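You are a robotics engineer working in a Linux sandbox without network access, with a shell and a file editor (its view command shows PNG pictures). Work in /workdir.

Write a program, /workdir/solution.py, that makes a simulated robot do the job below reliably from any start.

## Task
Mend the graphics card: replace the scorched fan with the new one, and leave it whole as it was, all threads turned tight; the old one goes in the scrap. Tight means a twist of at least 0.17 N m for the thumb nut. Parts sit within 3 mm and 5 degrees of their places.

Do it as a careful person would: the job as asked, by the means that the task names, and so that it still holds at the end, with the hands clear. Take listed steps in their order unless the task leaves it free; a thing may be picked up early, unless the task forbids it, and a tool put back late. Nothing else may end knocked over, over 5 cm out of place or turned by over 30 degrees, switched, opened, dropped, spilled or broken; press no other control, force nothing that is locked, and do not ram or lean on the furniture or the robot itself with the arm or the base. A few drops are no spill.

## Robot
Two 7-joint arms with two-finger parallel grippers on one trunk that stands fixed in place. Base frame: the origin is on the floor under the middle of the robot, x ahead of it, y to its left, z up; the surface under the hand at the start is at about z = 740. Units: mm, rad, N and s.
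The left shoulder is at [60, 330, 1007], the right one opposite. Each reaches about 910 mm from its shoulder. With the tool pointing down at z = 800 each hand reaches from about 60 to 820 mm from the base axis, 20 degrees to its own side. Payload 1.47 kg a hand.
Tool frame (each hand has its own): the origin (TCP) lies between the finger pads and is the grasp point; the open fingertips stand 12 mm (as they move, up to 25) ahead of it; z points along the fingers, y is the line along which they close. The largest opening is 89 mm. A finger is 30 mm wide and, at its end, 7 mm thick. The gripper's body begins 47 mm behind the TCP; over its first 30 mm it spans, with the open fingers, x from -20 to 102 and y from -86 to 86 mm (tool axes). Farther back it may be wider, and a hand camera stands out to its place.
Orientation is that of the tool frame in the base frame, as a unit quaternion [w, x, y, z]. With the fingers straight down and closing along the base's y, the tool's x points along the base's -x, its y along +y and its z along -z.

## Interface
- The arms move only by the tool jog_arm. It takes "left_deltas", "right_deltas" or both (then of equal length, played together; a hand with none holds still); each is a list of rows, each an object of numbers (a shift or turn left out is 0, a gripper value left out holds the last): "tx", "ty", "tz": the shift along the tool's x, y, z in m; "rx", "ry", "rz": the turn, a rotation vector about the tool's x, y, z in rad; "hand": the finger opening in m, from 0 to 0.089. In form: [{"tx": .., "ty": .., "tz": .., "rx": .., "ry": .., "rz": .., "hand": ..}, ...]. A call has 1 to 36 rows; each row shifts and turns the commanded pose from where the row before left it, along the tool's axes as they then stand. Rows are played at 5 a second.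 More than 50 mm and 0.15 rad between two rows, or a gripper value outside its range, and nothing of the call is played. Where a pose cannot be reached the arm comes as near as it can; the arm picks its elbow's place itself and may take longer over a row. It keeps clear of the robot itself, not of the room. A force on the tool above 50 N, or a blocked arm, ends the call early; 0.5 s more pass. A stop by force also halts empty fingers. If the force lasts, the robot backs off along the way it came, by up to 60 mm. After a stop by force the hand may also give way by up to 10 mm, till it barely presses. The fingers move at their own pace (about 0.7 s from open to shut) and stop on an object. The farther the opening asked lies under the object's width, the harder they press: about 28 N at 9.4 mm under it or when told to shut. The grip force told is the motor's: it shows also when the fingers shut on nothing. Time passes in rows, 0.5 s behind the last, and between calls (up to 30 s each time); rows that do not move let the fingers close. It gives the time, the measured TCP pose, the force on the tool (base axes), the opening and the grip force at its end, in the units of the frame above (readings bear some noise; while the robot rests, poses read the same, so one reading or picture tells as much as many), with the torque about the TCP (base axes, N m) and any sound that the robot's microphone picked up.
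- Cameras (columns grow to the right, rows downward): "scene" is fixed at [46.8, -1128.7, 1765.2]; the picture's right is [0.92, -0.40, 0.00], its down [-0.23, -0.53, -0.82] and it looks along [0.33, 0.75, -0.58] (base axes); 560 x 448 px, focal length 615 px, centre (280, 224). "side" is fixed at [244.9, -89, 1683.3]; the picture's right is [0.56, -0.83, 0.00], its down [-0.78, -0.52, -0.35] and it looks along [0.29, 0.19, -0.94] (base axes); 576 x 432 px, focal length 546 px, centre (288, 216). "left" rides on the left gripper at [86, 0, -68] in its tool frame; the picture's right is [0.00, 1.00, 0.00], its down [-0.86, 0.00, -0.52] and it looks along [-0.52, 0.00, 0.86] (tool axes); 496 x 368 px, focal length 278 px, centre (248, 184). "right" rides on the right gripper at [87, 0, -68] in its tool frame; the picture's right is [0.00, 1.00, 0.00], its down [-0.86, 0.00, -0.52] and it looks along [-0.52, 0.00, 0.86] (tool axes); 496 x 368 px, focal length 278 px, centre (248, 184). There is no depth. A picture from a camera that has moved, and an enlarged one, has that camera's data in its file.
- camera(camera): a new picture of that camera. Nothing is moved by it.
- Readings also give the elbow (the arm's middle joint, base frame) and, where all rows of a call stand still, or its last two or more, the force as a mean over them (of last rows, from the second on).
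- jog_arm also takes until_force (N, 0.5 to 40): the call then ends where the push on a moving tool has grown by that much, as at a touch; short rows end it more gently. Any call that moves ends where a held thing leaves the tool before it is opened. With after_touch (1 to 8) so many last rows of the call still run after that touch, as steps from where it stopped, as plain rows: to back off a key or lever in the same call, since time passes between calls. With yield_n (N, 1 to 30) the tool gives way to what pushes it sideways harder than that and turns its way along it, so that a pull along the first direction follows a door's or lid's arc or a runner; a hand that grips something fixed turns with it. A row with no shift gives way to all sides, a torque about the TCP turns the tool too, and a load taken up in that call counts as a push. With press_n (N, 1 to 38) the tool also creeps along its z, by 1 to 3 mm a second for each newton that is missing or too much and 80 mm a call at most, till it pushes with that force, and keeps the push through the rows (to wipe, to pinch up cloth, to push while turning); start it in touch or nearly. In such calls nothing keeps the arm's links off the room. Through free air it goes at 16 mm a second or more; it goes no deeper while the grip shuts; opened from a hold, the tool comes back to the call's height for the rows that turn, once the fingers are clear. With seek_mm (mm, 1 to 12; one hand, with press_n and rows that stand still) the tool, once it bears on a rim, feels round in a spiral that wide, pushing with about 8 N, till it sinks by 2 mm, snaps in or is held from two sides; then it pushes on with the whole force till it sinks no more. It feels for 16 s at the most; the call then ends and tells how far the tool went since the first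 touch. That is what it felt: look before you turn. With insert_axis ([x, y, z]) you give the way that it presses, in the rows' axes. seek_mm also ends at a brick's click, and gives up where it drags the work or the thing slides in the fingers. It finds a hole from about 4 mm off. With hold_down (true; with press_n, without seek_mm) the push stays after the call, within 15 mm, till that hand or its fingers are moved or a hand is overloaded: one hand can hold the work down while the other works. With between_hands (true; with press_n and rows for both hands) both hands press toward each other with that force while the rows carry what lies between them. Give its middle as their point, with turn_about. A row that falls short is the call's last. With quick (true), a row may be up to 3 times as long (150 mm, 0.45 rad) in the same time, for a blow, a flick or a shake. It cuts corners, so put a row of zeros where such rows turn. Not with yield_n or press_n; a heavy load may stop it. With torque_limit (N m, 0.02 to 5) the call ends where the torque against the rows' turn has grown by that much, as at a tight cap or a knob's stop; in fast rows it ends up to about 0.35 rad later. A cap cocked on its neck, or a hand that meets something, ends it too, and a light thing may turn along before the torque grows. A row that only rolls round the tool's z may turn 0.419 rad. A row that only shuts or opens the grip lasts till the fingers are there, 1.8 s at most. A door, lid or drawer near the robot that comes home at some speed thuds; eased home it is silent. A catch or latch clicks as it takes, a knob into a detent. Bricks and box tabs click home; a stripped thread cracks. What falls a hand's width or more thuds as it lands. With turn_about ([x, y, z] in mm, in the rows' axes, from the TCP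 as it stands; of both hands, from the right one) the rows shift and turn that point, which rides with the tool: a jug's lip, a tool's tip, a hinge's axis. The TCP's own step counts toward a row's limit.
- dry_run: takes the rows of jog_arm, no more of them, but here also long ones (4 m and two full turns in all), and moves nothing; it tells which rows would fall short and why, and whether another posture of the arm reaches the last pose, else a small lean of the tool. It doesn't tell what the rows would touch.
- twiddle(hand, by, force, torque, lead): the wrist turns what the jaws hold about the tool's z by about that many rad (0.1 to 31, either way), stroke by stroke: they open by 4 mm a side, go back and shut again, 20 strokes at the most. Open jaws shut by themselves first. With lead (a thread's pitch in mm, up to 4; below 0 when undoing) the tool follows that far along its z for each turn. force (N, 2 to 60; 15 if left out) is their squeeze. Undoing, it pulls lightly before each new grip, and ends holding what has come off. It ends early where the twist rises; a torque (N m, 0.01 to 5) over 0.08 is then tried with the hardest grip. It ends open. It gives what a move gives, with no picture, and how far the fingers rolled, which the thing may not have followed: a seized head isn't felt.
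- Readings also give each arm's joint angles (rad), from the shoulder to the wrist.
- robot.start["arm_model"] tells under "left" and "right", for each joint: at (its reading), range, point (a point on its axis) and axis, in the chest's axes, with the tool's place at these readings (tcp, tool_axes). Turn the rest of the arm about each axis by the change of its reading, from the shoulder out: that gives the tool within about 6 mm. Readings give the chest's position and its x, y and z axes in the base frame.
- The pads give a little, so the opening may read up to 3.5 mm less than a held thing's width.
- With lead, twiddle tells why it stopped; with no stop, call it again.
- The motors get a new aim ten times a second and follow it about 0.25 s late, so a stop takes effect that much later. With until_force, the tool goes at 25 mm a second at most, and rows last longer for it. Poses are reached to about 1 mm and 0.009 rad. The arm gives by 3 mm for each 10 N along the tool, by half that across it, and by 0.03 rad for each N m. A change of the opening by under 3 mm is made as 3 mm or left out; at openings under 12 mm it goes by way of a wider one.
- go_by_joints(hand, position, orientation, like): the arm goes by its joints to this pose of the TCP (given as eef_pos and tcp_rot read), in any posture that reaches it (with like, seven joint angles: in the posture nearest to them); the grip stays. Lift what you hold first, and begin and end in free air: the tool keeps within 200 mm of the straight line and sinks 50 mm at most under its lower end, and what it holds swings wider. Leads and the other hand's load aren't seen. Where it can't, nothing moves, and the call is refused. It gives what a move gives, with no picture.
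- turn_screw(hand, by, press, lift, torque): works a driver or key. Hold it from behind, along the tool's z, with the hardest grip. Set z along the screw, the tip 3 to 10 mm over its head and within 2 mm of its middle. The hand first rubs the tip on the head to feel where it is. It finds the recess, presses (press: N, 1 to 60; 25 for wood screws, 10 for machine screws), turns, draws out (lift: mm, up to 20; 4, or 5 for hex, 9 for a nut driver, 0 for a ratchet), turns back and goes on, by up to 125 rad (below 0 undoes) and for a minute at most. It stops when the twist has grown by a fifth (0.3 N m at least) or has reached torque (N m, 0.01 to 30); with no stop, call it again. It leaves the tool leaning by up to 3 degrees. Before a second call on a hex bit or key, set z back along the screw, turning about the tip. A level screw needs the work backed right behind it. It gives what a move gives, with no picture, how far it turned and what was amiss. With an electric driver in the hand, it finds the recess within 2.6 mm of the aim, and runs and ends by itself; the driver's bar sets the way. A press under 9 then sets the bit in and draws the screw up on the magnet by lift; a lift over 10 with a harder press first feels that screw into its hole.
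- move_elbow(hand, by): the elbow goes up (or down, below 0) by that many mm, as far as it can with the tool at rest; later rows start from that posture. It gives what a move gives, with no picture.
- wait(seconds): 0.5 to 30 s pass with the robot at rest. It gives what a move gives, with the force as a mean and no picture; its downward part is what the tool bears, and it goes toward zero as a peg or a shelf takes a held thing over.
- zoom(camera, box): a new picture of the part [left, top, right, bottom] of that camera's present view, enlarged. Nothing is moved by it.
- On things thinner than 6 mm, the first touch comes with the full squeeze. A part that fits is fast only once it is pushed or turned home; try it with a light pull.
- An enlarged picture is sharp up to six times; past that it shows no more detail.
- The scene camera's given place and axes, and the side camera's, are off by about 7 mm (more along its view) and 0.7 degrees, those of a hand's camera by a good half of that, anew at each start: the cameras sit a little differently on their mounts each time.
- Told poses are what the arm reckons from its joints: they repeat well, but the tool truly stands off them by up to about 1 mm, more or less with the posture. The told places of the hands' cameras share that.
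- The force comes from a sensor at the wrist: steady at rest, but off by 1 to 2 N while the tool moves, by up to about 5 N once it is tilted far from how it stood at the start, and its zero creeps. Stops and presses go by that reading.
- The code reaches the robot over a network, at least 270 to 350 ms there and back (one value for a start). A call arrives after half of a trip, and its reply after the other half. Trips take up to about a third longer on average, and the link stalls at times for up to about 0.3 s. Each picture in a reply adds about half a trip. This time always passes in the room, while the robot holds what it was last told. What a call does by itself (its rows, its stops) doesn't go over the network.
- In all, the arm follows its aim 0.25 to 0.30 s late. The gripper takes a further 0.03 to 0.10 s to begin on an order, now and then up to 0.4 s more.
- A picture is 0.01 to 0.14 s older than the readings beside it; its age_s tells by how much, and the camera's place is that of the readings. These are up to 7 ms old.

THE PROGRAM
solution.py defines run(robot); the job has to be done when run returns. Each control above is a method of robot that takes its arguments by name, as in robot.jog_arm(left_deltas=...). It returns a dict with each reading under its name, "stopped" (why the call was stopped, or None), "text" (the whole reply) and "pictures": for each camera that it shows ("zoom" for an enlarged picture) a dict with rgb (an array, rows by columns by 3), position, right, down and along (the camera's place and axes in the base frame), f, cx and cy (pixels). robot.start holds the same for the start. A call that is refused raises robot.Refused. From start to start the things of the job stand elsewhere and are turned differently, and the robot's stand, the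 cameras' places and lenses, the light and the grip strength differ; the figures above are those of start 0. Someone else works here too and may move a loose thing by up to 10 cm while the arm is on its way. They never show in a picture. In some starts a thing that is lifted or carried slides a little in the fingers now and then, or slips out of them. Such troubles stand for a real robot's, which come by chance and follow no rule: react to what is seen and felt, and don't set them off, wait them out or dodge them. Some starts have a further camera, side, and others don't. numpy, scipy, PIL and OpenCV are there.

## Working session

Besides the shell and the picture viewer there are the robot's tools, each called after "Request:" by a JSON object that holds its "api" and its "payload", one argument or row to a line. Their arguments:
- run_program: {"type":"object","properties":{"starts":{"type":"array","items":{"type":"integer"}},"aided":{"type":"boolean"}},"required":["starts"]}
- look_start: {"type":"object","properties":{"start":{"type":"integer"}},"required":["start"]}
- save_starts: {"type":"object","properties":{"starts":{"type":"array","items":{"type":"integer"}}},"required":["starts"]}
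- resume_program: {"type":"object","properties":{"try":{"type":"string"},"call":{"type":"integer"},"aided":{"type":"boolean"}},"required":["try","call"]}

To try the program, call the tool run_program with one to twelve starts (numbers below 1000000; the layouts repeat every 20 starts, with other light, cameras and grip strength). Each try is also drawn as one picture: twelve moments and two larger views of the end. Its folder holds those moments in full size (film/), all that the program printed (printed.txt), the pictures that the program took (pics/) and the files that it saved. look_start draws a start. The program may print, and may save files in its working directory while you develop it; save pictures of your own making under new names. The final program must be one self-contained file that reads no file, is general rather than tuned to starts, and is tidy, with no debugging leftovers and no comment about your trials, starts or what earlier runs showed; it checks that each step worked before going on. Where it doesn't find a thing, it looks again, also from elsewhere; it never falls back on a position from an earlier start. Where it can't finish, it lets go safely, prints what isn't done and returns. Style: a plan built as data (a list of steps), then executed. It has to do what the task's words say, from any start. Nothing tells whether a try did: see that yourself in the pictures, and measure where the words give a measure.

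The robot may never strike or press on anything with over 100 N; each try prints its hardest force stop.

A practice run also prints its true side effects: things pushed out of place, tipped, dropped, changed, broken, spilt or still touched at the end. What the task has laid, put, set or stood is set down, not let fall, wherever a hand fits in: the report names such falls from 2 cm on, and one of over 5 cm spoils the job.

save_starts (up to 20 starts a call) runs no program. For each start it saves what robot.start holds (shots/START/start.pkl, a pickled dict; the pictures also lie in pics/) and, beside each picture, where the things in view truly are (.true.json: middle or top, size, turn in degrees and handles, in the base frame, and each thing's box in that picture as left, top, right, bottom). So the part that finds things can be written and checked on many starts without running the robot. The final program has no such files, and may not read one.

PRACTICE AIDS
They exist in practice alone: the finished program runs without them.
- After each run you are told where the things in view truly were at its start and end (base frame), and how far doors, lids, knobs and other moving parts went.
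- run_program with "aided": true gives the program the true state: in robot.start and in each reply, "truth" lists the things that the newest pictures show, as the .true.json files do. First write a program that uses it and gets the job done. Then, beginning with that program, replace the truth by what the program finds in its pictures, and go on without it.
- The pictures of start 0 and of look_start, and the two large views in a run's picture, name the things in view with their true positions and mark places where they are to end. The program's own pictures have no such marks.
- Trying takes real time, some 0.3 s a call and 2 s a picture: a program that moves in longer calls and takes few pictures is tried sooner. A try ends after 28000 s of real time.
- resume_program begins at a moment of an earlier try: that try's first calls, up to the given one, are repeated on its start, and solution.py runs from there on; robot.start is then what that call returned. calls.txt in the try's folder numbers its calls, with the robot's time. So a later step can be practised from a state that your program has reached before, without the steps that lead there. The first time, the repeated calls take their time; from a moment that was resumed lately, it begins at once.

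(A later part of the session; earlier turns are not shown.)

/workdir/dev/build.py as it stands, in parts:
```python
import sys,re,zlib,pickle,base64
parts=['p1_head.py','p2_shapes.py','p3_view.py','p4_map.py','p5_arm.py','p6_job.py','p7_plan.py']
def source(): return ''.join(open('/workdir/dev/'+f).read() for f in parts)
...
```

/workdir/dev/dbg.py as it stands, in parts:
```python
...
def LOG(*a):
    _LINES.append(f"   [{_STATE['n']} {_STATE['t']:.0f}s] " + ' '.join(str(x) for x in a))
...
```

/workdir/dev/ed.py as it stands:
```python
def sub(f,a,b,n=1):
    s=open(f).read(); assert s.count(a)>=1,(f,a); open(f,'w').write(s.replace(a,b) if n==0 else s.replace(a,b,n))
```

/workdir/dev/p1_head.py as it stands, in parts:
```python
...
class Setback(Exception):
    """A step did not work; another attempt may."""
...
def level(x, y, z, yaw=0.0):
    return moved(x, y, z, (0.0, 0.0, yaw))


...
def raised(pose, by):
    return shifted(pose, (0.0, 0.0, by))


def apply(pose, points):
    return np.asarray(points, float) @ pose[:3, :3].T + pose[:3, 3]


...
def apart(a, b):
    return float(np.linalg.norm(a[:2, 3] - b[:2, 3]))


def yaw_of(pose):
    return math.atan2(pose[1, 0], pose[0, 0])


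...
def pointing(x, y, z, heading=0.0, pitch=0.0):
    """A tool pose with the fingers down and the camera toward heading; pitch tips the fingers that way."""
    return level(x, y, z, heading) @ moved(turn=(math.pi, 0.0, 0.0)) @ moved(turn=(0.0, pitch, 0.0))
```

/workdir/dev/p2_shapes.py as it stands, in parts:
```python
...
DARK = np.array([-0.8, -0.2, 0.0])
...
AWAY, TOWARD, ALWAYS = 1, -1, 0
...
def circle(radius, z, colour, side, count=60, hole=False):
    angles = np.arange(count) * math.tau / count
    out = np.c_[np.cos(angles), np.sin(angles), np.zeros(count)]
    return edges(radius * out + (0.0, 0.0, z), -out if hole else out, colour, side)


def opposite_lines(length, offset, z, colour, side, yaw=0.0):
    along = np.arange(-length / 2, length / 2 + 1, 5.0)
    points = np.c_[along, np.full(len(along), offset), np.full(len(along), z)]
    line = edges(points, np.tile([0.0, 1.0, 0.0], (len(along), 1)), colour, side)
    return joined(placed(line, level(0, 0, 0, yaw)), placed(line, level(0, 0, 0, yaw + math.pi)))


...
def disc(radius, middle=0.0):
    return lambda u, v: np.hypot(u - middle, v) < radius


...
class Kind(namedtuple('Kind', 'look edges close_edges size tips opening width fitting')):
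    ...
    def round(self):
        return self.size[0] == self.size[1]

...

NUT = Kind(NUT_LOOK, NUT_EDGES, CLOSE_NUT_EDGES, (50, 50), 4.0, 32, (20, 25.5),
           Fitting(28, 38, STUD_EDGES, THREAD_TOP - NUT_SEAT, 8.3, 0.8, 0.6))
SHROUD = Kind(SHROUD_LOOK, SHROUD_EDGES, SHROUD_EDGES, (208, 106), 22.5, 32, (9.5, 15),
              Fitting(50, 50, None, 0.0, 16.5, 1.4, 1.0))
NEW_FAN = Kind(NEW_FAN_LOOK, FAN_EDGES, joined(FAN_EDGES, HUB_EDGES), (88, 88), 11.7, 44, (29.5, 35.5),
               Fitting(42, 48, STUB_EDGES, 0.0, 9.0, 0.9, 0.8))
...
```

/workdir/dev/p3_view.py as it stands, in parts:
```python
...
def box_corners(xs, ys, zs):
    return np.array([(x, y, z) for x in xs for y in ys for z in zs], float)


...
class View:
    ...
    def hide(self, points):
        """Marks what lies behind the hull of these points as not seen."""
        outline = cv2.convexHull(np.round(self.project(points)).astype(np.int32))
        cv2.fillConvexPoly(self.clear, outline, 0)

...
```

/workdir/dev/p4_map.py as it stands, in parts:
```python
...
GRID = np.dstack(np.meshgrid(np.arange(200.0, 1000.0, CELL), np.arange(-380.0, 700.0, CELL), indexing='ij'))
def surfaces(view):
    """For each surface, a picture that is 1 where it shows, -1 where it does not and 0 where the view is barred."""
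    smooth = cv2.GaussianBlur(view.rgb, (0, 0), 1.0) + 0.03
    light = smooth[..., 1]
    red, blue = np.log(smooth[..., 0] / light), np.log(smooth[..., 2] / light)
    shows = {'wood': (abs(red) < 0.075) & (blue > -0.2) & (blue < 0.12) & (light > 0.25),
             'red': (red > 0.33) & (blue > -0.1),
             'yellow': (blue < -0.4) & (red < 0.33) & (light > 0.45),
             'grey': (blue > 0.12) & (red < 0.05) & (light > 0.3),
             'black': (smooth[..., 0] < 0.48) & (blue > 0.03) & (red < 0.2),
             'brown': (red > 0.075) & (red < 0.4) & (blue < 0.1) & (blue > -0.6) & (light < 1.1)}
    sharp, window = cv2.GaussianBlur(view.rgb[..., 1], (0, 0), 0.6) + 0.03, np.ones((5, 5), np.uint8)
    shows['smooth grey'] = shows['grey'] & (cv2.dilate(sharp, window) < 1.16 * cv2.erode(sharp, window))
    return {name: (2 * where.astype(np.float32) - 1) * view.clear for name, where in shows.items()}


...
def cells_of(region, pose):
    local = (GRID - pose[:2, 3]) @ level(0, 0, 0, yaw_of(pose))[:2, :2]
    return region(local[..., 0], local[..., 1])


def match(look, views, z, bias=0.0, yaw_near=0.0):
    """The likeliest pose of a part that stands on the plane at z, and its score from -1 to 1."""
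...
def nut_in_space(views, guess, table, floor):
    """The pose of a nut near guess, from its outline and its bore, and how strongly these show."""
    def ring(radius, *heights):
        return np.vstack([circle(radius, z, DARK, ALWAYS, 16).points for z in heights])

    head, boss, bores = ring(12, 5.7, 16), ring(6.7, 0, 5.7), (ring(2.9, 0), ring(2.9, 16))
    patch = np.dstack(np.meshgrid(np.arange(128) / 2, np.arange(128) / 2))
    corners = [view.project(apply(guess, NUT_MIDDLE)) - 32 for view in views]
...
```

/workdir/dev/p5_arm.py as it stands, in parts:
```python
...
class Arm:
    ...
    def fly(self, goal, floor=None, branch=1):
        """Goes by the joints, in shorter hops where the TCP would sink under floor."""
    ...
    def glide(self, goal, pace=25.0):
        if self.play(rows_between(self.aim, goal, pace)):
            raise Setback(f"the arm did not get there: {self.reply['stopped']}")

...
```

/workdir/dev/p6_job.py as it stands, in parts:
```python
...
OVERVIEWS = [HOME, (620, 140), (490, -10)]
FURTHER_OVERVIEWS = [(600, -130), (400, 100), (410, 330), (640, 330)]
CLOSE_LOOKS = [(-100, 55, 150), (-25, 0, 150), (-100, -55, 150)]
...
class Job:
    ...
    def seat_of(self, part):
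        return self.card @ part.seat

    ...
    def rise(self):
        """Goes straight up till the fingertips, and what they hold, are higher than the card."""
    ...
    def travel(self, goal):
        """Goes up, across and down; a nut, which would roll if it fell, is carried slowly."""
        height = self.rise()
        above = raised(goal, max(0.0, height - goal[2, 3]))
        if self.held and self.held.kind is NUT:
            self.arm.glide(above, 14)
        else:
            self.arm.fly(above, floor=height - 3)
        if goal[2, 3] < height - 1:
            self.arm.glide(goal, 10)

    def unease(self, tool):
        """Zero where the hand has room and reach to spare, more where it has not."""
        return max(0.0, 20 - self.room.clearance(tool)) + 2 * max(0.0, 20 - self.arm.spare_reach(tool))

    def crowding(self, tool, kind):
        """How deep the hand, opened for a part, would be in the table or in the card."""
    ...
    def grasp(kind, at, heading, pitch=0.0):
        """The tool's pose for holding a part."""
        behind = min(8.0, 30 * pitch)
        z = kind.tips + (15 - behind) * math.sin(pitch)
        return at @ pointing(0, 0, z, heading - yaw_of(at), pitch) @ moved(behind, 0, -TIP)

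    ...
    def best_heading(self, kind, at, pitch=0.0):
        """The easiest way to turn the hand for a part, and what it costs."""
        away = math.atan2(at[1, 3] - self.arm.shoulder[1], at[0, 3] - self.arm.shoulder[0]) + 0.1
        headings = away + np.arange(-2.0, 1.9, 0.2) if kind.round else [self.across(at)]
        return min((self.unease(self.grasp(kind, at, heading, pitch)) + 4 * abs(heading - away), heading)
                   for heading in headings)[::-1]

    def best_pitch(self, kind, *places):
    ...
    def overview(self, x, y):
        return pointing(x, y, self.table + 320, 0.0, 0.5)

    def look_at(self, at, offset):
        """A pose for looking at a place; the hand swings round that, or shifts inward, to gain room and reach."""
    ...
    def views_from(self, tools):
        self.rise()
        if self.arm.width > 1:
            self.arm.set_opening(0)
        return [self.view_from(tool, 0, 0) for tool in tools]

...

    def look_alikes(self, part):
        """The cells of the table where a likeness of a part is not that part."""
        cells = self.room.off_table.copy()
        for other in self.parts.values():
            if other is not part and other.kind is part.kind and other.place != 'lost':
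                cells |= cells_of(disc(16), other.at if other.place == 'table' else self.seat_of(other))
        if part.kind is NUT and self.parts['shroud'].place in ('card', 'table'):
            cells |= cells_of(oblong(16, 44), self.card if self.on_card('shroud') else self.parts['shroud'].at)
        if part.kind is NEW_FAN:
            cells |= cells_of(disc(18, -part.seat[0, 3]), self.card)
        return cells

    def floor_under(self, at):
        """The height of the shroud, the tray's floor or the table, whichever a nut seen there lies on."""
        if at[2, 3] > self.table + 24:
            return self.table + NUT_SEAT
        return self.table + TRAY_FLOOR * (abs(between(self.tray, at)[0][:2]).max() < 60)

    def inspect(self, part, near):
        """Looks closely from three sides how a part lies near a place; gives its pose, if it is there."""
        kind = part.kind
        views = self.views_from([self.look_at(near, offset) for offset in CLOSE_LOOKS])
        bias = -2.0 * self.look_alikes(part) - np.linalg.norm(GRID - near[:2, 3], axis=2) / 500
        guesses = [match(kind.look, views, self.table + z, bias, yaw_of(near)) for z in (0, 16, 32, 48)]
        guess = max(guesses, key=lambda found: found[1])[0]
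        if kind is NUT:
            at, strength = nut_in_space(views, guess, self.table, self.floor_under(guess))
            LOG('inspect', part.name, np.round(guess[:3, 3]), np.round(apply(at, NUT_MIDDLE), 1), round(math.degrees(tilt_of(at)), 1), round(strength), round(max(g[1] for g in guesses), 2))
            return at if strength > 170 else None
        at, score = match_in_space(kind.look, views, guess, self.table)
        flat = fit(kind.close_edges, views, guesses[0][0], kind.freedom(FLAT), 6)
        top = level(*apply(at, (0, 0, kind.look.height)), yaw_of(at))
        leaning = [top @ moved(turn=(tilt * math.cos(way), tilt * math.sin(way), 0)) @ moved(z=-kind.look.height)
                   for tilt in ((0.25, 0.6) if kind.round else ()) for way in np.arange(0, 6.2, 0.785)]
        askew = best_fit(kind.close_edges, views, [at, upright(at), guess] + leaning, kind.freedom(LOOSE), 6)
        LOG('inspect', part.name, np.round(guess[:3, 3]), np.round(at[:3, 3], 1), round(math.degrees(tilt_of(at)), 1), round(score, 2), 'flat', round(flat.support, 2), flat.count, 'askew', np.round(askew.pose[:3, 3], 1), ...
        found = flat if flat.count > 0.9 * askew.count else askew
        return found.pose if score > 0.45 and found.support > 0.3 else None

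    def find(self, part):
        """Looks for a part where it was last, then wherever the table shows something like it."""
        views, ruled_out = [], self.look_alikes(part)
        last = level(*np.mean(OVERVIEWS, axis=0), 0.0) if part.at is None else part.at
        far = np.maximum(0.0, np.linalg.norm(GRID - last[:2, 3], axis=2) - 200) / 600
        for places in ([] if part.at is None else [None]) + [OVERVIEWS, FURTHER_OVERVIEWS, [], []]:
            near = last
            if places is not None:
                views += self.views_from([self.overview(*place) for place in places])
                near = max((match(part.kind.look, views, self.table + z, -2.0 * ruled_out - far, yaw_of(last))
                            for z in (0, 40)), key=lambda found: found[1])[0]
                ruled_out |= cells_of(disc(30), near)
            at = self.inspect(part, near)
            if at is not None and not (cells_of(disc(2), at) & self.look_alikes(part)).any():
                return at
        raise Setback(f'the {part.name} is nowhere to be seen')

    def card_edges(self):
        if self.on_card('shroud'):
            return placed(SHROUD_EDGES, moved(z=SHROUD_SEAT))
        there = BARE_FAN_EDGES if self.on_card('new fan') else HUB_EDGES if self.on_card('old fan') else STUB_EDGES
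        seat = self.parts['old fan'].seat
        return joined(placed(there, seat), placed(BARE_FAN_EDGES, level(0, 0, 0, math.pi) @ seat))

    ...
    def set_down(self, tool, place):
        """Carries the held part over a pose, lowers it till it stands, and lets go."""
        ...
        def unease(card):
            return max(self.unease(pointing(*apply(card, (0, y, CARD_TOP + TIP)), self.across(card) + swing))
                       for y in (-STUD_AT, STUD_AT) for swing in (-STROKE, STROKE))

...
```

```bash
cd /workdir/dev; cat p7_plan.py dbg.py gym.py gym2.py dd.py ed.py; cat /workdir/gl.sh /workdir/lg.sh /workdir/lv.sh; ls /workdir/runs | tail -30
```

```text
# ---------------------------------------------------------------- the plan

Step = namedtuple('Step', 'what action arguments', defaults=((),))
PLAN = [
    Step('move the idle arm out of the way', Job.get_ready),
    Step('look over the table', Job.map_room),
    Step('bring the card within reach', Job.draw_card_nearer),
    Step('find where the hand camera sits', Job.calibrate),
    Step('map the table', Job.map_room),
    Step('find the new fan', Job.find_lost_parts),
    Step('take off the near thumb nut', Job.take_off_nut, ('near nut',)),
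    Step('take off the far thumb nut', Job.take_off_nut, ('far nut',)),
    Step('take off the shroud', Job.take_off_shroud),
    Step('put the scorched fan in the scrap', Job.scrap_old_fan),
    Step('fit the new fan', Job.fit_part, ('new fan',)),
    Step('put the shroud back', Job.fit_part, ('shroud',)),
    Step('screw the near thumb nut tight', Job.refit_nut, ('near nut',)),
    Step('screw the far thumb nut tight', Job.refit_nut, ('far nut',)),
    Step('see that the scorched fan still lies in the scrap', Job.scrap_old_fan),
    Step('take the hand away', Job.withdraw),
]
ATTEMPTS = 6


def carry_out(job, step):
    """Tries a step till it works; tells whether it did."""
    for attempt in range(ATTEMPTS):
        try:
            if attempt:
                job.recover()
            step.action(job, *step.arguments)
            return True
        except Setback as setback:
            LOG('SETBACK', setback)
            print(f'While trying to {step.what}: {setback}.')
    return False


def run(robot):
    job = Job(robot)
    for index, step in enumerate(PLAN):
        LOG('STEP', step.what)
        if not carry_out(job, step):
            try:
                job.give_up()
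            except Setback as setback:
                print(f'While letting go: {setback}.')
            print('Not done: ' + '; '.join(left.what for left in PLAN[index:]) + '.')
            return
    print('Done: the new fan is in, both nuts are tight and the scorched fan is in the scrap.')


# ---------------------------------------------------------------- development logging
import pickle
_LINES = []
_STATE = {'n': 0, 't': 0.0}
def LOG(*a):
    _LINES.append(f"   [{_STATE['n']} {_STATE['t']:.0f}s] " + ' '.join(str(x) for x in a))
_call = Arm.call
_VIEWS = []
def _logged(self, control, **k):
    r0 = _call(self, control, **k)
    r = {**self.reply, 'stopped': None, **r0}
    _STATE['n'] += 1; _STATE['t'] = r['time_s']
    rows = k.get('left_deltas', [])
    opts = {a: b for a, b in k.items() if a in ('until_force', 'torque_limit', 'by', 'torque')}
    _, ax = self.forward(self.joints)
    house = r['left_elbow'][1] + 130 * ax[1]
    extra = [l for l in r['text'].split('\n') if l and not l.startswith(('left', 'right', 'chest', 'time_s', 'hardest', 'stops so', 'stopped', 'truth', 'picture'))]
    _LINES.append(f"{_STATE['n']} {r['time_s']:.1f} {control} {len(rows)} {opts} p={r['left_eef_pos']} h={math.degrees(yaw_of(self.at)):.1f} w={r['left_grip_width']} f={r['left_wrist_force']} house={house:.0f} {(r['stopped'] or '')[:90]} {' '.join(extra)[:200] if control not in ('camera', 'zoom') else ''}")
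    if control in ('camera', 'zoom') and r.get('truth'):
        _LINES.append('      truth ' + '; '.join(f"{t['name'].split()[-1][:4] if t['name'][:4]!='scor' else 'old'} {' '.join('%.0f'%v for v in t.get('centre', t.get('top')))} y{t.get('yaw'):.0f} t{t.get('tilt', '')}" for t in r['truth'] if t['name'] in ('thumb nut', 'graphics card', 'fan', 'scorched fan', 'fan shroud', 'scrap tray')))
    job = _JOBS[-1] if _JOBS else None
    if job is not None and getattr(job, 'held', None) and r0.get('truth'):
        name = {'old fan': 'scorched fan', 'new fan': 'fan', 'shroud': 'fan shroud'}.get(job.held.name, 'thumb nut')
        half = {'fan shroud': 18, 'thumb nut': 8}.get(name, 10.3)
        guess = apply(self.at @ job.hold, (0, 0, half))
        ts = [t for t in r0['truth'] if t['name'] == name]
        if ts:
            t = min(ts, key=lambda t: np.linalg.norm(t['centre'] - guess))
            _LINES.append(f"      held {job.held.name} off {np.round((t['centre'] - guess) @ self.at[:3, :3], 1)} tilt {t.get('tilt')} yaw {wrapped(t['yaw'] - math.degrees(yaw_of(self.at)), 360):.0f}")
    return r0
Arm.call = _logged
_vinit = View.__init__
def _vlog(self, picture, tool, opening, wood, mount):
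    _vinit(self, picture, tool, opening, wood, mount)
    _VIEWS.append(dict(n=_STATE['n'], picture=dict(picture, rgb=cv2.imencode('.png', np.asarray(picture['rgb']))[1]), tool=tool, opening=opening, wood=wood, mount=mount))
    self.n = _STATE['n']
View.__init__ = _vlog
_FITS = []
_fit = fit
def fit(shape, views, pose, freedom, reach=6.0, mount_freedom=None):
    f = _fit(shape, views, pose, freedom, reach, mount_freedom)
    _FITS.append(dict(n=[v.n for v in views], shape=tuple(shape), guess=pose, freedom=freedom, reach=reach, result=tuple(f)))
    return f
_JOBS = []
_STATES = {}
_jinit = Job.__init__
def _jlog(self, robot):
    _jinit(self, robot); _JOBS.append(self)
Job.__init__ = _jlog
def _snapshot(job):
    d = {k: v for k, v in job.__dict__.items() if k not in ('robot', 'arm', 'parts', 'held', 'room', 'last_view')}
    d['parts'] = {n: {k: v for k, v in p.__dict__.items() if k != 'kind'} for n, p in job.parts.items()}
    d['room'] = job.room and job.room.__dict__
    d['aim'] = job.arm.aim
    return pickle.dumps(d)
def _wrap(i, step):
    def action(job, *a):
        _STATES.setdefault(_STATE['n'], (i, _snapshot(job)))
        return step.action(job, *a)
    return step._replace(action=action)
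PLAN[:] = [_wrap(i, s) for i, s in enumerate(PLAN)]
_run = run
def run(robot):
    try:
        _run(robot)
    except Exception:
        import traceback; LOG(traceback.format_exc()); print(traceback.format_exc()[-900:])
    finally:
        open('log.txt', 'w').write('\n'.join(_LINES) + '\n')
        import zlib
        open('dump.bin', 'wb').write(zlib.compress(pickle.dumps(dict(views=_VIEWS, fits=_FITS, states=_STATES)), 1))


# ---------------------------------------------------------------- drop practice
_G = {'rng': None, 'left': 6, 'busy': False}
_play, _fly = Arm.play, Arm.fly
def _maybe_drop(arm, rows):
    job = _JOBS[-1]
    if _G['rng'] is None:
        _G['rng'] = np.random.default_rng(int(np.asarray(arm.robot.start['pictures']['left']['rgb'], np.int64).sum()) + SEED)
    if _G['busy'] or not job.held or not _G['left'] or not job.grips(job.held): return
    length = sum(np.linalg.norm(step_of(r)[:3, 3]) for r in rows)
    if length < 3 or _G['rng'].random() > min(0.3, 0.003 * length + 0.02) * WEIGHT.get(job.held.name.split()[-1], 1): return
    k = _G['rng'].integers(len(rows))
    rows = [dict(r) for r in rows[:k + 3]]
    rows[k]['hand'] = (arm.width + 10) / 1000
    _G['busy'] = True; _G['left'] -= 1
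    try:
        _play(arm, rows + [{}], until_force=4) if rows[0].get('tz', 0) > 0.0005 and length < 60 else _play(arm, rows + [{}])
        _play(arm, [grip_row(0), {}])
    finally: _G['busy'] = False
    r = arm.call('camera', camera='scene'); r2 = arm.call('camera', camera='left')
    name = {'old fan': 'scorched fan', 'new fan': 'fan', 'shroud': 'fan shroud'}.get(job.held.name, 'thumb nut')
    ts = [t for t in r.get('truth', []) + r2.get('truth', []) if t['name'] == name]
    here = (arm.at @ job.hold)[:3, 3]
    t = min(ts, key=lambda t: np.linalg.norm(t['centre'][:2] - here[:2])) if ts else {}
    LOG('DROP', job.held.name, 'from', np.round(here), 'card', np.round(between(job.card, moved(*here))[0]), 'to', t.get('centre'), 'tilt', t.get('tilt'), 'width', arm.width)
    if arm.width < 3: raise Setback('dropped')
    raise Setback('dropped and caught')
def _gplay(self, rows, **o):
    _maybe_drop(self, rows)
    return _play(self, rows, **o)
def _gfly(self, goal, floor=None, branch=1):
    _maybe_drop(self, rows_between(self.aim, goal, 35))
    return _fly(self, goal, floor, branch)
Arm.play, Arm.fly = _gplay, _gfly
ATTEMPTS = 8


# ---------------------------------------------------------------- drop practice
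_G = {'rng': None}
def _truth(arm, part, here):
    r = arm.call('camera', camera='scene'); r2 = arm.call('camera', camera='left')
    name = {'old fan': 'scorched fan', 'new fan': 'fan', 'shroud': 'fan shroud'}.get(part.name, 'thumb nut')
    ts = [t for t in r.get('truth', []) + r2.get('truth', []) if t['name'] == name]
    job = _JOBS[-1]
    other = {'near nut': job.card @ moved(0, STUD_AT, 54), 'far nut': job.card @ moved(0, -STUD_AT, 54), 'new fan': job.card @ moved(-part.seat[0, 3], 0, 38)}.get(part.name)
    if other is not None: ts = [t for t in ts if np.linalg.norm(t['centre'] - other[:3, 3]) > 9]
    t = min(ts, key=lambda t: np.linalg.norm(t['centre'][:2] - here[:2])) if ts else {}
    return t.get('centre'), t.get('tilt'), t and np.round(between(job.card, moved(*t['centre']))[0])
def _drop_once(job, name, done):
    part, arm = job.parts[name], job.arm
    if _G['rng'] is None:
        _G['rng'] = np.random.default_rng(int(np.asarray(arm.robot.start['pictures']['left']['rgb'], np.int64).sum()) + SEED)
    rng = _G['rng']
    if done:
        LOG('RECOVERED', part.place, np.round(part.at[:3, 3]), *_truth(arm, part, part.at[:3, 3])); done.clear()
        return
    if part.place == 'card':
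        if part.kind is SHROUD: job.take_off_shroud()
        else: job.take_off_fan(part, job.card); job.park()
    job.pick_up(part, job.seat_of(part))
    job.rise()
    fitting = NEW_FAN.fitting if name == 'old fan' else part.kind.fitting
    tool = job.tool_for(job.seat_of(part), job.across(job.card) + STROKE if part.kind is NUT else None)
    heading = yaw_of(tool)
    way = [arm.aim, shifted(tool, (-fitting.back * math.cos(heading), -fitting.back * math.sin(heading), fitting.up)), raised(tool, fitting.up), raised(tool, fitting.depth + 8)]
    leg = rng.choice(3, p=(0.65, 0.2, 0.15))
    for k in range(leg): arm.glide(way[k + 1], 25)
    rows = rows_between(arm.aim, way[leg + 1], 14 if part.kind is NUT else 25)
    k = int(len(rows) * rng.random() ** 0.6)
    rows = [dict(r) for r in rows[:k + 3]]
    rows[k]['hand'] = (arm.width + 8) / 1000
    arm.play(rows + [{}]); arm.play([grip_row(0), {}])
    here = (arm.at @ job.hold)[:3, 3]
    LOG('DROP', name, 'from', np.round(between(job.card, moved(*here))[0]), 'to', *_truth(arm, part, here))
    done.append(1)
    raise Setback('dropped')
_upto = {'near nut': 7, 'far nut': 8, 'shroud': 9, 'new fan': 10}[PART]
PLAN[:] = PLAN[:_upto] + [Step('drop', _drop_once, (PART, [])) for _ in range(COUNT)]
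if PART == 'shroud': PLAN[9:9] = []
import sys,zlib,pickle,importlib.util
from data import *
from build import source
LOG=lambda *a: None
exec(source())
np.set_printoptions(precision=2,suppress=True,linewidth=200)
def dump(run):
    d=pickle.loads(zlib.decompress(open(f'/workdir/runs/{run}/dump.bin','rb').read()))
    V={}
    for v in d['views']:
        p=dict(v['picture'],rgb=cv2.imdecode(v['picture']['rgb'],1))
        V[v['n']]=View(p,v['tool'],v['opening'],v['wood'],v['mount']); V[v['n']].opening=v['opening']
    return V,d['fits'],d['states']
def draw(v,items,sc=1,reach=2.5,box=None):
    im=cv2.resize(v.rgb*np.float32([140,120,90]),None,fx=sc,fy=sc,interpolation=cv2.INTER_CUBIC)
    m=cv2.resize(v.clear,(im.shape[1],im.shape[0]),interpolation=cv2.INTER_NEAREST)
    im[m==0]+=np.float32([0,0,25])
    for shape,pose in items:
        s=placed(Edges(*shape),pose); seen,hit,px,n=v.search(s,reach)
        for p,q,a,h in zip(v.project(s.points),px,seen,hit):
            if a: cv2.circle(im,tuple(np.int32(np.round((p+.5)*sc-.5))),1,(0,255,0),-1)
            if h: cv2.circle(im,tuple(np.int32(np.round((q+.5)*sc-.5))),1 if sc>1 else 0,(255,0,255),-1)
    if box:
        c=(v.project(placed(Edges(*items[0][0]),items[0][1]).points.mean(0))*sc).astype(int)
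        im=np.pad(im,((box,box),(box,box),(0,0)))
        c=np.clip(c,0,[im.shape[1]-2*box,im.shape[0]-2*box])
        im=im[c[1]:c[1]+2*box,c[0]:c[0]+2*box]
    return np.ascontiguousarray(im)
if __name__=='__main__':
    # dd.py run cols scale n n n ...
    V,F,S=dump(sys.argv[1]); sc=float(sys.argv[3])
    ns=[int(x) for x in sys.argv[4:]] or sorted(V)
    if ns[0]<0: ns=sorted(V)[ns[0]:]
    ims=[]
    for n in ns:
        im=draw(V[n],[(f['shape'],f['result'][0]) for f in F if f['n']==[n]],sc)
        cv2.putText(im,str(n),(4,16),0,.6,(255,255,0),2); ims.append(im)
    save(ims,int(sys.argv[2])); print('states',{n:s[0] for n,s in S.items()})
def sub(f,a,b,n=1):
    s=open(f).read(); assert s.count(a)>=1,(f,a); open(f,'w').write(s.replace(a,b) if n==0 else s.replace(a,b,n))
#!/bin/bash
# gl.sh run [maxlines]: gym log
for d in /workdir/runs/$1*; do echo "== $(basename $d)"; /workdir/lg.sh $(basename $d) "DROP|RECOV|SETBACK|inspect|take up|turn over|set down" ${3:-125} | grep -v "SETBACK dropped" | sed -n '/DROP/,$p' | sed 's/ [0-9]*s\]/]/; s/near nut //; s/\. / /g; s/\.\]/]/g; s/\.0\b//g' | head -${2:-30}; done
#!/bin/bash
# lg.sh run [pattern] : LOG lines without truth
grep -v "^[0-9]" /workdir/runs/$1/log.txt | grep -v -E "^      (truth|held)" | grep -E "${2:-.}" | sed 's/^ *//; s/  */ /g' | cut -c1-${3:-150}
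#!/bin/bash
# lv.sh run from to [width]: calls and logs between two call numbers
awk -v a=$2 -v b=$3 '/^[0-9]/{n=$1} n>=a&&n<=b' /workdir/runs/$1/log.txt | grep -v "^      truth" | sed 's/  */ /g; s/ house=[0-9]*//; s/jog_arm/jog/; s/go_by_joints 0 {}/fly/; s/camera 0 {}.*/cam/; s/(left hand): the //; s/until_force/uf/' | cut -c1-${4:-140}
036_start65
036_start66
036_start67
036_start68
036_start69
036_start70
037_start56
038_start56
039_start71
039_start72
039_start73
039_start74
039_start75
039_start76
040_start100
040_start101
040_start102
040_start103
040_start92
040_start93
040_start94
040_start95
040_start96
040_start97
040_start98
040_start99
041_start104
041_start105
041_start106
041_start107
```

```bash
cd /workdir/dev; mkdir -p bak3; cp p?_*.py bak3/; python3 - <<'EOF'
from ed import sub
sub('p4_map.py', """             'black': (smooth[..., 0] < 0.48) & (blue > 0.03) & (red < 0.2),
""", """             'black': 200 * smooth[..., 0] < cv2.medianBlur(np.uint8(np.minimum(100 * smooth[..., 0], 255)), 61),
""")
sub('p4_map.py', """    def ring(radius, *heights):
        return np.vstack([circle(radius, z, DARK, ALWAYS, 16).points for z in heights])

    head, boss, bores = ring(12, 5.7, 16), ring(6.7, 0, 5.7), (ring(2.9, 0), ring(2.9, 16))
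""", """    head, boss, bores = rings(12, 5.7, 16), rings(6.7, 0, 5.7), (rings(2.9, 0), rings(2.9, 16))
""")
sub('p2_shapes.py', """def opposite_lines(""", """def rings(radius, *heights):
    return np.vstack([circle(radius, z, DARK, ALWAYS, 16).points for z in heights])


def opposite_lines(""")
s=open('p6_job.py').read()
a=s.index("    def look_alikes(self, part):"); b=s.index("    def floor_under")
s=s[:a]+'''    def look_alikes(self, part):
        """The corners of each thing that could be taken for a part."""
        if part.kind is NEW_FAN:
            yield apply(self.card @ level(0, 0, 0, math.pi) @ part.seat, rings(18, 9, 21))
        for other in self.parts.values() if part.kind is NUT else ():
            if other is not part and other.place in ('card', 'table'):
                at = other.at if other.place == 'table' else self.seat_of(other)
                if other.kind is NUT:
                    yield apply(at, rings(14, 0, 17))
                elif other.kind is SHROUD:
                    yield apply(at, box_corners((-8, 8), (-22, 22), (20, 37)))

    def views_for(self, part, tools):
        """Views without the things that could be taken for a part."""
        views = self.views_from(tools)
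        for view, thing in itertools.product(views, self.look_alikes(part)):
            view.hide(thing)
        return views

'''+s[b:]
a=s.index("    def inspect(self, part, near):"); b=s.index("        if kind is NUT:\n            at, strength")
s=s[:a]+'''    def inspect(self, part, near):
        """Looks closely from three sides how a part lies near a place; gives its pose, if it is there."""
        kind = part.kind
        for _ in range(2):
            views = self.views_for(part, [self.look_at(near, offset) for offset in CLOSE_LOOKS])
            bias = -2.0 * self.room.off_table - np.linalg.norm(GRID - near[:2, 3], axis=2) / 500
            guesses = [match(kind.look, views, self.table + z, bias, yaw_of(near)) for z in (0, 16, 32, 48)]
            guess, score = max(guesses, key=lambda found: found[1])
            LOG('inspect guess', part.name, np.round(guess[:3, 3]), round(score, 2), round(apart(guess, near)))
            if score < 0.55 or apart(guess, near) < max(kind.size) / 2:
                break
            near = guess
'''+s[b:]
a=s.index("    def find(self, part):"); b=s.index("    def card_edges")
s=s[:a]+'''    def find(self, part):
        """Looks for a part where it was last, then wherever the table shows something like it."""
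        views, ruled_out = [], self.room.off_table.copy()
        last = level(*np.mean(OVERVIEWS, axis=0), 0.0) if part.at is None else part.at
        far = np.maximum(0.0, np.linalg.norm(GRID - last[:2, 3], axis=2) - 200) / 600
        for places in ([] if part.at is None else [None]) + [OVERVIEWS, FURTHER_OVERVIEWS, [], []]:
            near = last
            if places is not None:
                views += self.views_for(part, [self.overview(*place) for place in places])
                near = max((match(part.kind.look, views, self.table + z, -2.0 * ruled_out - far, yaw_of(last))
                            for z in (0, 40)), key=lambda found: found[1])[0]
                ruled_out |= cells_of(disc(30), near)
            at = self.inspect(part, near)
            if at is not None:
                return at
        raise Setback(f'the {part.name} is nowhere to be seen')

'''+s[b:]
open('p6_job.py','w').write(s)
sub('p6_job.py', """        height = self.rise()
        self.arm.fly(raised(tool, height + 10 - tool[2, 3]), floor=height - 3)
        self.set_down(tool, 'lost')
""", """        height = self.rise()
        self.arm.fly(pointing(*tool[:2, 3], height + 10, yaw_of(tool)), floor=height - 3)
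        self.arm.glide(raised(tool, height + 10 - tool[2, 3]))
        self.set_down(tool, 'lost')
""")
sub('p6_job.py', """        return min((self.unease(self.grasp(kind, at, heading, pitch)) + 4 * abs(heading - away), heading)
                   for heading in headings)[::-1]
""", """        tools = {heading: self.grasp(kind, at, heading, pitch) for heading in headings}
        beside_card = at[2, 3] < self.table + 2
        return min((self.unease(tool) + 4 * abs(heading - away) + 10 * beside_card * self.crowding(tool, kind), heading)
                   for heading, tool in tools.items())[::-1]
""")
sub('p2_shapes.py', "32, (20, 25.5),", "32, (20, 27),")
EOF
grep -n "best_heading\|best_pitch" p6_job.py
```

```text
97:    def best_heading(self, kind, at, pitch=0.0):
106:    def best_pitch(self, kind, *places):
108:        return min(PITCHES, key=lambda pitch: 40 * pitch + sum(self.best_heading(kind, at, pitch)[1] for at in places))
323:        pitch = self.best_pitch(part.kind, part.at, bound_for)
324:        heading = self.best_heading(part.kind, part.at, pitch)[0]
348:            heading = self.best_heading(self.held.kind, at, math.pi - tilt_of(tool))[0]
468:        pitch = self.best_pitch(part.kind, self.seat_of(part))
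622:        pitch = min(0.35, self.best_pitch(SHROUD, self.seat_of(shroud)))
690:        pitch = self.best_pitch(fan.kind, self.seat_of(fan), bound_for)
691:        heading = self.best_heading(fan.kind, self.seat_of(fan), pitch)[0]
```

```bash
cd /workdir/dev; python3 - <<'EOF'
from ed import sub
sub('p2_shapes.py', "32, (20, 27),", "32, (11, 29),")
EOF
python3 build.py gym2 11 'near nut' 5
```

```text
built 1652 lines
```

Request:
{"api": "run_program", "payload": {
  "starts": [104,105,106,107,108,109],
  "aided": true
}}

```text
start 104: the program ran to its end; ended at 866 s after 427 calls; force stops 0; side effects: none; picture: runs/042_start104/film.png
truly, at the start (base frame, mm): graphics card middle [511.0, 137.0, 769.0], turned -60.0 degrees; fan shroud middle [513.0, 137.0, 784.0], turned -60.0 degrees; fan middle [554.0, 378.0, 750.0], turned 144.0 degrees; fan middle [537.0, 96.0, 778.0], turned -60.0 degrees; thumb nut middle [477.0, 116.0, 794.0], turned -60.0 degrees; thumb nut middle [550.0, 158.0, 794.0], turned -60.0 degrees; scorched fan middle [490.0, 178.0, 778.0], turned -60.0 degrees; scrap top [599.0, -94.0, 744.0], turned 100.0 degrees; key switch middle [520.0, -215.0, 748.0], turned -90.0 degrees; scrap tray middle [599.0, -94.0, 750.0], turned -80.0 degrees; key switch middle [570.0, -215.0, 748.0], turned -90.0 degrees; key switch middle [520.0, -265.0, 748.0], turned -90.0 degrees; keypad circuit board middle [430.0, -315.0, 763.0], turned -90.0 degrees; key switch middle [570.0, -265.0, 748.0], turned -90.0 degrees; key switch middle [620.0, -215.0, 748.0], turned -90.0 degrees
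truly, at the end (base frame, mm): graphics card middle [509.0, 137.0, 769.0], turned -59.0 degrees; fan shroud middle [512.0, 137.0, 784.0], turned -58.0 degrees; fan middle [554.0, 378.0, 750.0], turned 144.0 degrees; fan middle [536.0, 98.0, 778.0], turned -59.0 degrees; thumb nut middle [432.0, 28.0, 748.0], turned 68.0 degrees; thumb nut middle [547.0, 159.0, 794.0], turned -58.0 degrees; scorched fan middle [487.0, 178.0, 778.0], turned -59.0 degrees; scrap top [599.0, -94.0, 744.0], turned 100.0 degrees; keypad circuit board middle [430.0, -315.0, 763.0], turned -90.0 degrees; switch plate middle [430.0, -485.0, 756.0], turned -90.0 degrees; key switch middle [520.0, -265.0, 748.0], turned -90.0 degrees; scrap tray middle [599.0, -94.0, 750.0], turned -80.0 degrees; plate rest middle [430.0, -485.0, 747.0], turned -90.0 degrees; key switch middle [520.0, -215.0, 748.0], turned -90.0 degrees; key switch middle [570.0, -265.0, 748.0], turned -90.0 degrees; macro pad case middle [573.0, -400.0, 750.0], turned -90.0 degrees
While trying to drop: dropped.
While trying to drop: dropped.
While trying to drop: dropped.
While trying to drop: dropped.
While trying to drop: dropped.
Done: the new fan is in, both nuts are tight and the scorched fan is in the scrap.

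start 105: the program ran to its end; ended at 960 s after 480 calls; force stops 0; side effects: gpu nut0 on the floor; picture: runs/042_start105/film.png
truly, at the start (base frame, mm): graphics card middle [577.0, 175.0, 769.0], turned -111.0 degrees; fan shroud middle [578.0, 173.0, 784.0], turned -111.0 degrees; fan middle [783.0, 117.0, 750.0], turned 103.0 degrees; fan middle [561.0, 130.0, 778.0], turned -111.0 degrees; thumb nut middle [539.0, 189.0, 794.0], turned -111.0 degrees; thumb nut middle [617.0, 158.0, 794.0], turned -111.0 degrees; scorched fan middle [595.0, 217.0, 778.0], turned -111.0 degrees; scrap top [606.0, -54.0, 744.0], turned 69.0 degrees; scrap tray middle [606.0, -54.0, 750.0], turned -111.0 degrees; key switch middle [620.0, -215.0, 748.0], turned -90.0 degrees; keypad circuit board middle [530.0, -315.0, 763.0], turned -90.0 degrees
truly, at the end (base frame, mm): graphics card middle [576.0, 178.0, 769.0], turned -109.0 degrees; fan shroud middle [577.0, 176.0, 784.0], turned -109.0 degrees; fan middle [783.0, 117.0, 750.0], turned 103.0 degrees; fan middle [562.0, 133.0, 778.0], turned -110.0 degrees; thumb nut middle [52.0, 409.0, 11.0], turned -164.0 degrees; thumb nut middle [617.0, 163.0, 794.0], turned -109.0 degrees; scorched fan middle [593.0, 222.0, 778.0], turned -111.0 degrees; scrap top [606.0, -54.0, 744.0], turned 69.0 degrees; keypad circuit board middle [530.0, -315.0, 763.0], turned -90.0 degrees; switch plate middle [530.0, -485.0, 756.0], turned -90.0 degrees; plate rest middle [530.0, -485.0, 747.0], turned -90.0 degrees; key switch middle [620.0, -265.0, 748.0], turned -90.0 degrees; key switch middle [620.0, -215.0, 748.0], turned -90.0 degrees; key switch middle [670.0, -265.0, 748.0], turned -90.0 degrees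; macro pad case middle [673.0, -400.0, 750.0], turned -90.0 degrees; key switch middle [670.0, -215.0, 748.0], turned -90.0 degrees
While trying to drop: dropped.
While trying to drop: dropped.
While trying to drop: dropped.
While trying to drop: dropped.
While trying to drop: the near nut is nowhere to be seen.
While trying to drop: the near nut is nowhere to be seen.
While trying to drop: go_by_joints was refused: it found no way there; nothing moved.
While trying to drop: go_by_joints was refused: it found no way there; nothing moved.
While trying to drop: go_by_joints was refused: it found no way there; nothing moved.
Not done: drop; drop.

start 106: the program ran to its end; ended at 406 s after 163 calls; force stops 0; side effects: none; picture: runs/042_start106/film.png
truly, at the start (base frame, mm): graphics card middle [418.0, 194.0, 769.0], turned -95.0 degrees; fan shroud middle [420.0, 193.0, 784.0], turned -95.0 degrees; fan middle [570.0, 193.0, 750.0], turned 118.0 degrees; fan middle [416.0, 146.0, 778.0], turned -95.0 degrees; thumb nut middle [378.0, 197.0, 794.0], turned -95.0 degrees; thumb nut middle [462.0, 189.0, 794.0], turned -95.0 degrees; scorched fan middle [425.0, 240.0, 778.0], turned -95.0 degrees; scrap top [490.0, -62.0, 744.0], turned 108.0 degrees; scrap tray middle [490.0, -62.0, 750.0], turned -72.0 degrees; key switch middle [470.0, -215.0, 748.0], turned -90.0 degrees; key switch middle [420.0, -215.0, 748.0], turned -90.0 degrees; key switch middle [520.0, -215.0, 748.0], turned -90.0 degrees; leaflet middle [752.0, 175.0, 873.0], turned -90.0 degrees; gold knob middle [575.0, -240.0, 748.0], turned -90.0 degrees; key switch middle [470.0, -265.0, 748.0], turned -90.0 degrees; key switch middle [420.0, -265.0, 748.0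], turned -90.0 degrees
truly, at the end (base frame, mm): graphics card middle [418.0, 194.0, 769.0], turned -95.0 degrees; fan shroud middle [420.0, 193.0, 784.0], turned -95.0 degrees; fan middle [570.0, 193.0, 750.0], turned 118.0 degrees; fan middle [416.0, 147.0, 778.0], turned -95.0 degrees; thumb nut middle [596.0, 117.0, 750.0], turned 85.0 degrees; thumb nut middle [462.0, 190.0, 794.0], turned -95.0 degrees; scorched fan middle [424.0, 240.0, 778.0], turned -95.0 degrees; scrap top [490.0, -62.0, 744.0], turned 108.0 degrees; keypad circuit board middle [330.0, -315.0, 763.0], turned -90.0 degrees; key switch middle [420.0, -265.0, 748.0], turned -90.0 degrees; key switch middle [470.0, -265.0, 748.0], turned -90.0 degrees; macro pad case middle [473.0, -400.0, 750.0], turned -90.0 degrees; key switch middle [420.0, -215.0, 748.0], turned -90.0 degrees; key switch middle [470.0, -215.0, 748.0], turned -90.0 degrees; switch plate middle [330.0, -485.0, 756.0], turned -90.0 degrees; leaflet middle [752.0, 175.0, 873.0], turned -90.0 degrees
While trying to drop: dropped.
While trying to drop: the arm was stopped: stopped (left hand): the held thing left the tool; the commanded pose is now the measured one.
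While trying to drop: the near nut did not come to stand.
While trying to drop: the near nut did not come to stand.
While trying to drop: the near nut did not come to stand.
While trying to drop: the near nut did not come to stand.
Not done: drop; drop; drop; drop; drop.

start 107: the program ran to its end; ended at 725 s after 351 calls; force stops 0; side effects: none; picture: runs/042_start107/film.png
truly, at the start (base frame, mm): graphics card middle [611.0, 174.0, 769.0], turned -55.0 degrees; fan shroud middle [614.0, 175.0, 784.0], turned -55.0 degrees; fan middle [720.0, 385.0, 750.0], turned 15.0 degrees; fan middle [641.0, 137.0, 778.0], turned -55.0 degrees; thumb nut middle [579.0, 150.0, 794.0], turned -55.0 degrees; thumb nut middle [648.0, 199.0, 794.0], turned -55.0 degrees; scorched fan middle [586.0, 213.0, 778.0], turned -55.0 degrees; scrap top [563.0, -50.0, 744.0], turned 123.0 degrees; scrap tray middle [563.0, -50.0, 750.0], turned -57.0 degrees; key switch middle [570.0, -165.0, 748.0], turned -90.0 degrees; key switch middle [570.0, -215.0, 748.0], turned -90.0 degrees; keypad circuit board middle [480.0, -265.0, 763.0], turned -90.0 degrees; key switch middle [620.0, -165.0, 748.0], turned -90.0 degrees; key switch middle [620.0, -215.0, 748.0], turned -90.0 degrees; key switch middle [670.0, -165.0, 748.0], turned -90.0 degrees; key switch middle [670.0, -215.0, 748.0], turned -90.0 degrees
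truly, at the end (base frame, mm): graphics card middle [614.0, 173.0, 769.0], turned -54.0 degrees; fan shroud middle [616.0, 174.0, 784.0], turned -54.0 degrees; fan middle [720.0, 385.0, 750.0], turned 15.0 degrees; fan middle [643.0, 136.0, 778.0], turned -54.0 degrees; thumb nut middle [555.0, 111.0, 748.0], turned -60.0 degrees; thumb nut middle [650.0, 198.0, 794.0], turned -54.0 degrees; scorched fan middle [588.0, 212.0, 778.0], turned -55.0 degrees; scrap top [563.0, -50.0, 744.0], turned 123.0 degrees; keypad circuit board middle [480.0, -265.0, 763.0], turned -90.0 degrees; scrap tray middle [563.0, -50.0, 750.0], turned -57.0 degrees; switch plate middle [480.0, -435.0, 756.0], turned -90.0 degrees; plate rest middle [480.0, -435.0, 747.0], turned -90.0 degrees; key switch middle [570.0, -165.0, 748.0], turned -90.0 degrees; key switch middle [620.0, -165.0, 748.0], turned -90.0 degrees; key switch middle [570.0, -215.0, 748.0], turned -90.0 degrees; macro pad case middle [623.0, -350.0, 750.0], turned -90.0 degrees
While trying to drop: dropped.
While trying to drop: the near nut does not come off.
While trying to drop: dropped.
While trying to drop: the near nut does not come off.
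While trying to drop: dropped.
While trying to drop: dropped.
While trying to drop: the near nut is not in the fingers.
While trying to drop: dropped.
Done: the new fan is in, both nuts are tight and the scorched fan is in the scrap.

start 108: the program ran to its end; ended at 764 s after 400 calls; force stops 0; side effects: none; picture: runs/042_start108/film.png
truly, at the start (base frame, mm): graphics card middle [706.0, 128.0, 769.0], turned -90.0 degrees; fan shroud middle [708.0, 128.0, 784.0], turned -90.0 degrees; fan middle [556.0, 94.0, 750.0], turned 21.0 degrees; fan middle [708.0, 81.0, 778.0], turned -90.0 degrees; thumb nut middle [666.0, 127.0, 794.0], turned -90.0 degrees; thumb nut middle [750.0, 128.0, 794.0], turned -90.0 degrees; scorched fan middle [708.0, 175.0, 778.0], turned -90.0 degrees; scrap top [597.0, -125.0, 744.0], turned 86.0 degrees; key switch middle [570.0, -215.0, 748.0], turned -90.0 degrees; scrap tray middle [597.0, -125.0, 750.0], turned -94.0 degrees; keypad circuit board middle [480.0, -315.0, 763.0], turned -90.0 degrees; key switch middle [570.0, -265.0, 748.0], turned -90.0 degrees; key switch middle [620.0, -215.0, 748.0], turned -90.0 degrees; key switch middle [620.0, -265.0, 748.0], turned -90.0 degrees; key switch middle [670.0, -215.0, 748.0], turned -90.0 degrees; key switch middle [670.0, -265.0, 748.0], turned -90.0 degrees
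truly, at the end (base frame, mm): graphics card middle [684.0, 136.0, 769.0], turned -91.0 degrees; fan shroud middle [686.0, 135.0, 784.0], turned -91.0 degrees; fan middle [550.0, 94.0, 750.0], turned 21.0 degrees; fan middle [685.0, 88.0, 778.0], turned -92.0 degrees; thumb nut middle [604.0, 126.0, 748.0], turned 92.0 degrees; thumb nut middle [728.0, 134.0, 794.0], turned -91.0 degrees; scorched fan middle [687.0, 182.0, 778.0], turned -92.0 degrees; scrap top [597.0, -125.0, 744.0], turned 86.0 degrees; keypad circuit board middle [480.0, -315.0, 763.0], turned -90.0 degrees; switch plate middle [480.0, -485.0, 756.0], turned -90.0 degrees; scrap tray middle [597.0, -125.0, 750.0], turned -94.0 degrees; plate rest middle [480.0, -485.0, 747.0], turned -90.0 degrees; key switch middle [570.0, -265.0, 748.0], turned -90.0 degrees; key switch middle [570.0, -215.0, 748.0], turned -90.0 degrees; key switch middle [620.0, -265.0, 748.0], turned -90.0 degrees; macro pad case middle [622.0, -400.0, 750.0], turned -90.0 degrees
While trying to drop: dropped.
While trying to drop: dropped.
While trying to drop: the near nut is not in the fingers.
While trying to drop: dropped.
While trying to drop: dropped.
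While trying to drop: the near nut does not come off.
While trying to drop: the near nut does not come off.
While trying to drop: dropped.
Done: the new fan is in, both nuts are tight and the scorched fan is in the scrap.

start 109: the program ran to its end; ended at 583 s after 269 calls; force stops 0; side effects: none; picture: runs/042_start109/film.png
truly, at the start (base frame, mm): graphics card middle [481.0, 117.0, 769.0], turned -85.0 degrees; fan shroud middle [483.0, 116.0, 784.0], turned -85.0 degrees; fan middle [628.0, 147.0, 750.0], turned 78.0 degrees; fan middle [487.0, 69.0, 778.0], turned -85.0 degrees; thumb nut middle [441.0, 112.0, 794.0], turned -85.0 degrees; thumb nut middle [525.0, 120.0, 794.0], turned -85.0 degrees; scorched fan middle [478.0, 163.0, 778.0], turned -85.0 degrees; scrap top [589.0, -103.0, 744.0], turned 112.0 degrees; key switch middle [520.0, -215.0, 748.0], turned -90.0 degrees; scrap tray middle [589.0, -103.0, 750.0], turned -68.0 degrees; key switch middle [570.0, -215.0, 748.0], turned -90.0 degrees; key switch middle [520.0, -265.0, 748.0], turned -90.0 degrees; key switch middle [570.0, -265.0, 748.0], turned -90.0 degrees; keypad circuit board middle [430.0, -315.0, 763.0], turned -90.0 degrees; key switch middle [620.0, -215.0, 748.0], turned -90.0 degrees; key switch middle [620.0, -265.0, 748.0], turned -90.0 degrees
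truly, at the end (base frame, mm): graphics card middle [479.0, 118.0, 769.0], turned -83.0 degrees; fan shroud middle [481.0, 117.0, 784.0], turned -83.0 degrees; fan middle [628.0, 147.0, 750.0], turned 78.0 degrees; fan middle [487.0, 71.0, 778.0], turned -83.0 degrees; thumb nut middle [110.0, 117.0, 56.0], turned 108.0 degrees; thumb nut middle [523.0, 122.0, 794.0], turned -83.0 degrees; scorched fan middle [476.0, 164.0, 778.0], turned -84.0 degrees; scrap top [589.0, -103.0, 744.0], turned 112.0 degrees; keypad circuit board middle [430.0, -315.0, 763.0], turned -90.0 degrees; switch plate middle [430.0, -485.0, 756.0], turned -90.0 degrees; key switch middle [520.0, -265.0, 748.0], turned -90.0 degrees; plate rest middle [430.0, -485.0, 747.0], turned -90.0 degrees; key switch middle [520.0, -215.0, 748.0], turned -90.0 degrees; key switch middle [570.0, -265.0, 748.0], turned -90.0 degrees; macro pad case middle [573.0, -400.0, 750.0], turned -90.0 degrees; key switch middle [570.0, -215.0, 748.0], turned -90.0 degrees
While trying to drop: dropped.
While trying to drop: go_by_joints was refused: it found no way there; nothing moved.
While trying to drop: go_by_joints was refused: it found no way there; nothing moved.
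While trying to drop: the near nut is nowhere to be seen.
While trying to drop: the near nut is nowhere to be seen.
While trying to drop: the near nut is nowhere to be seen.
Not done: drop; drop; drop; drop; drop.
```

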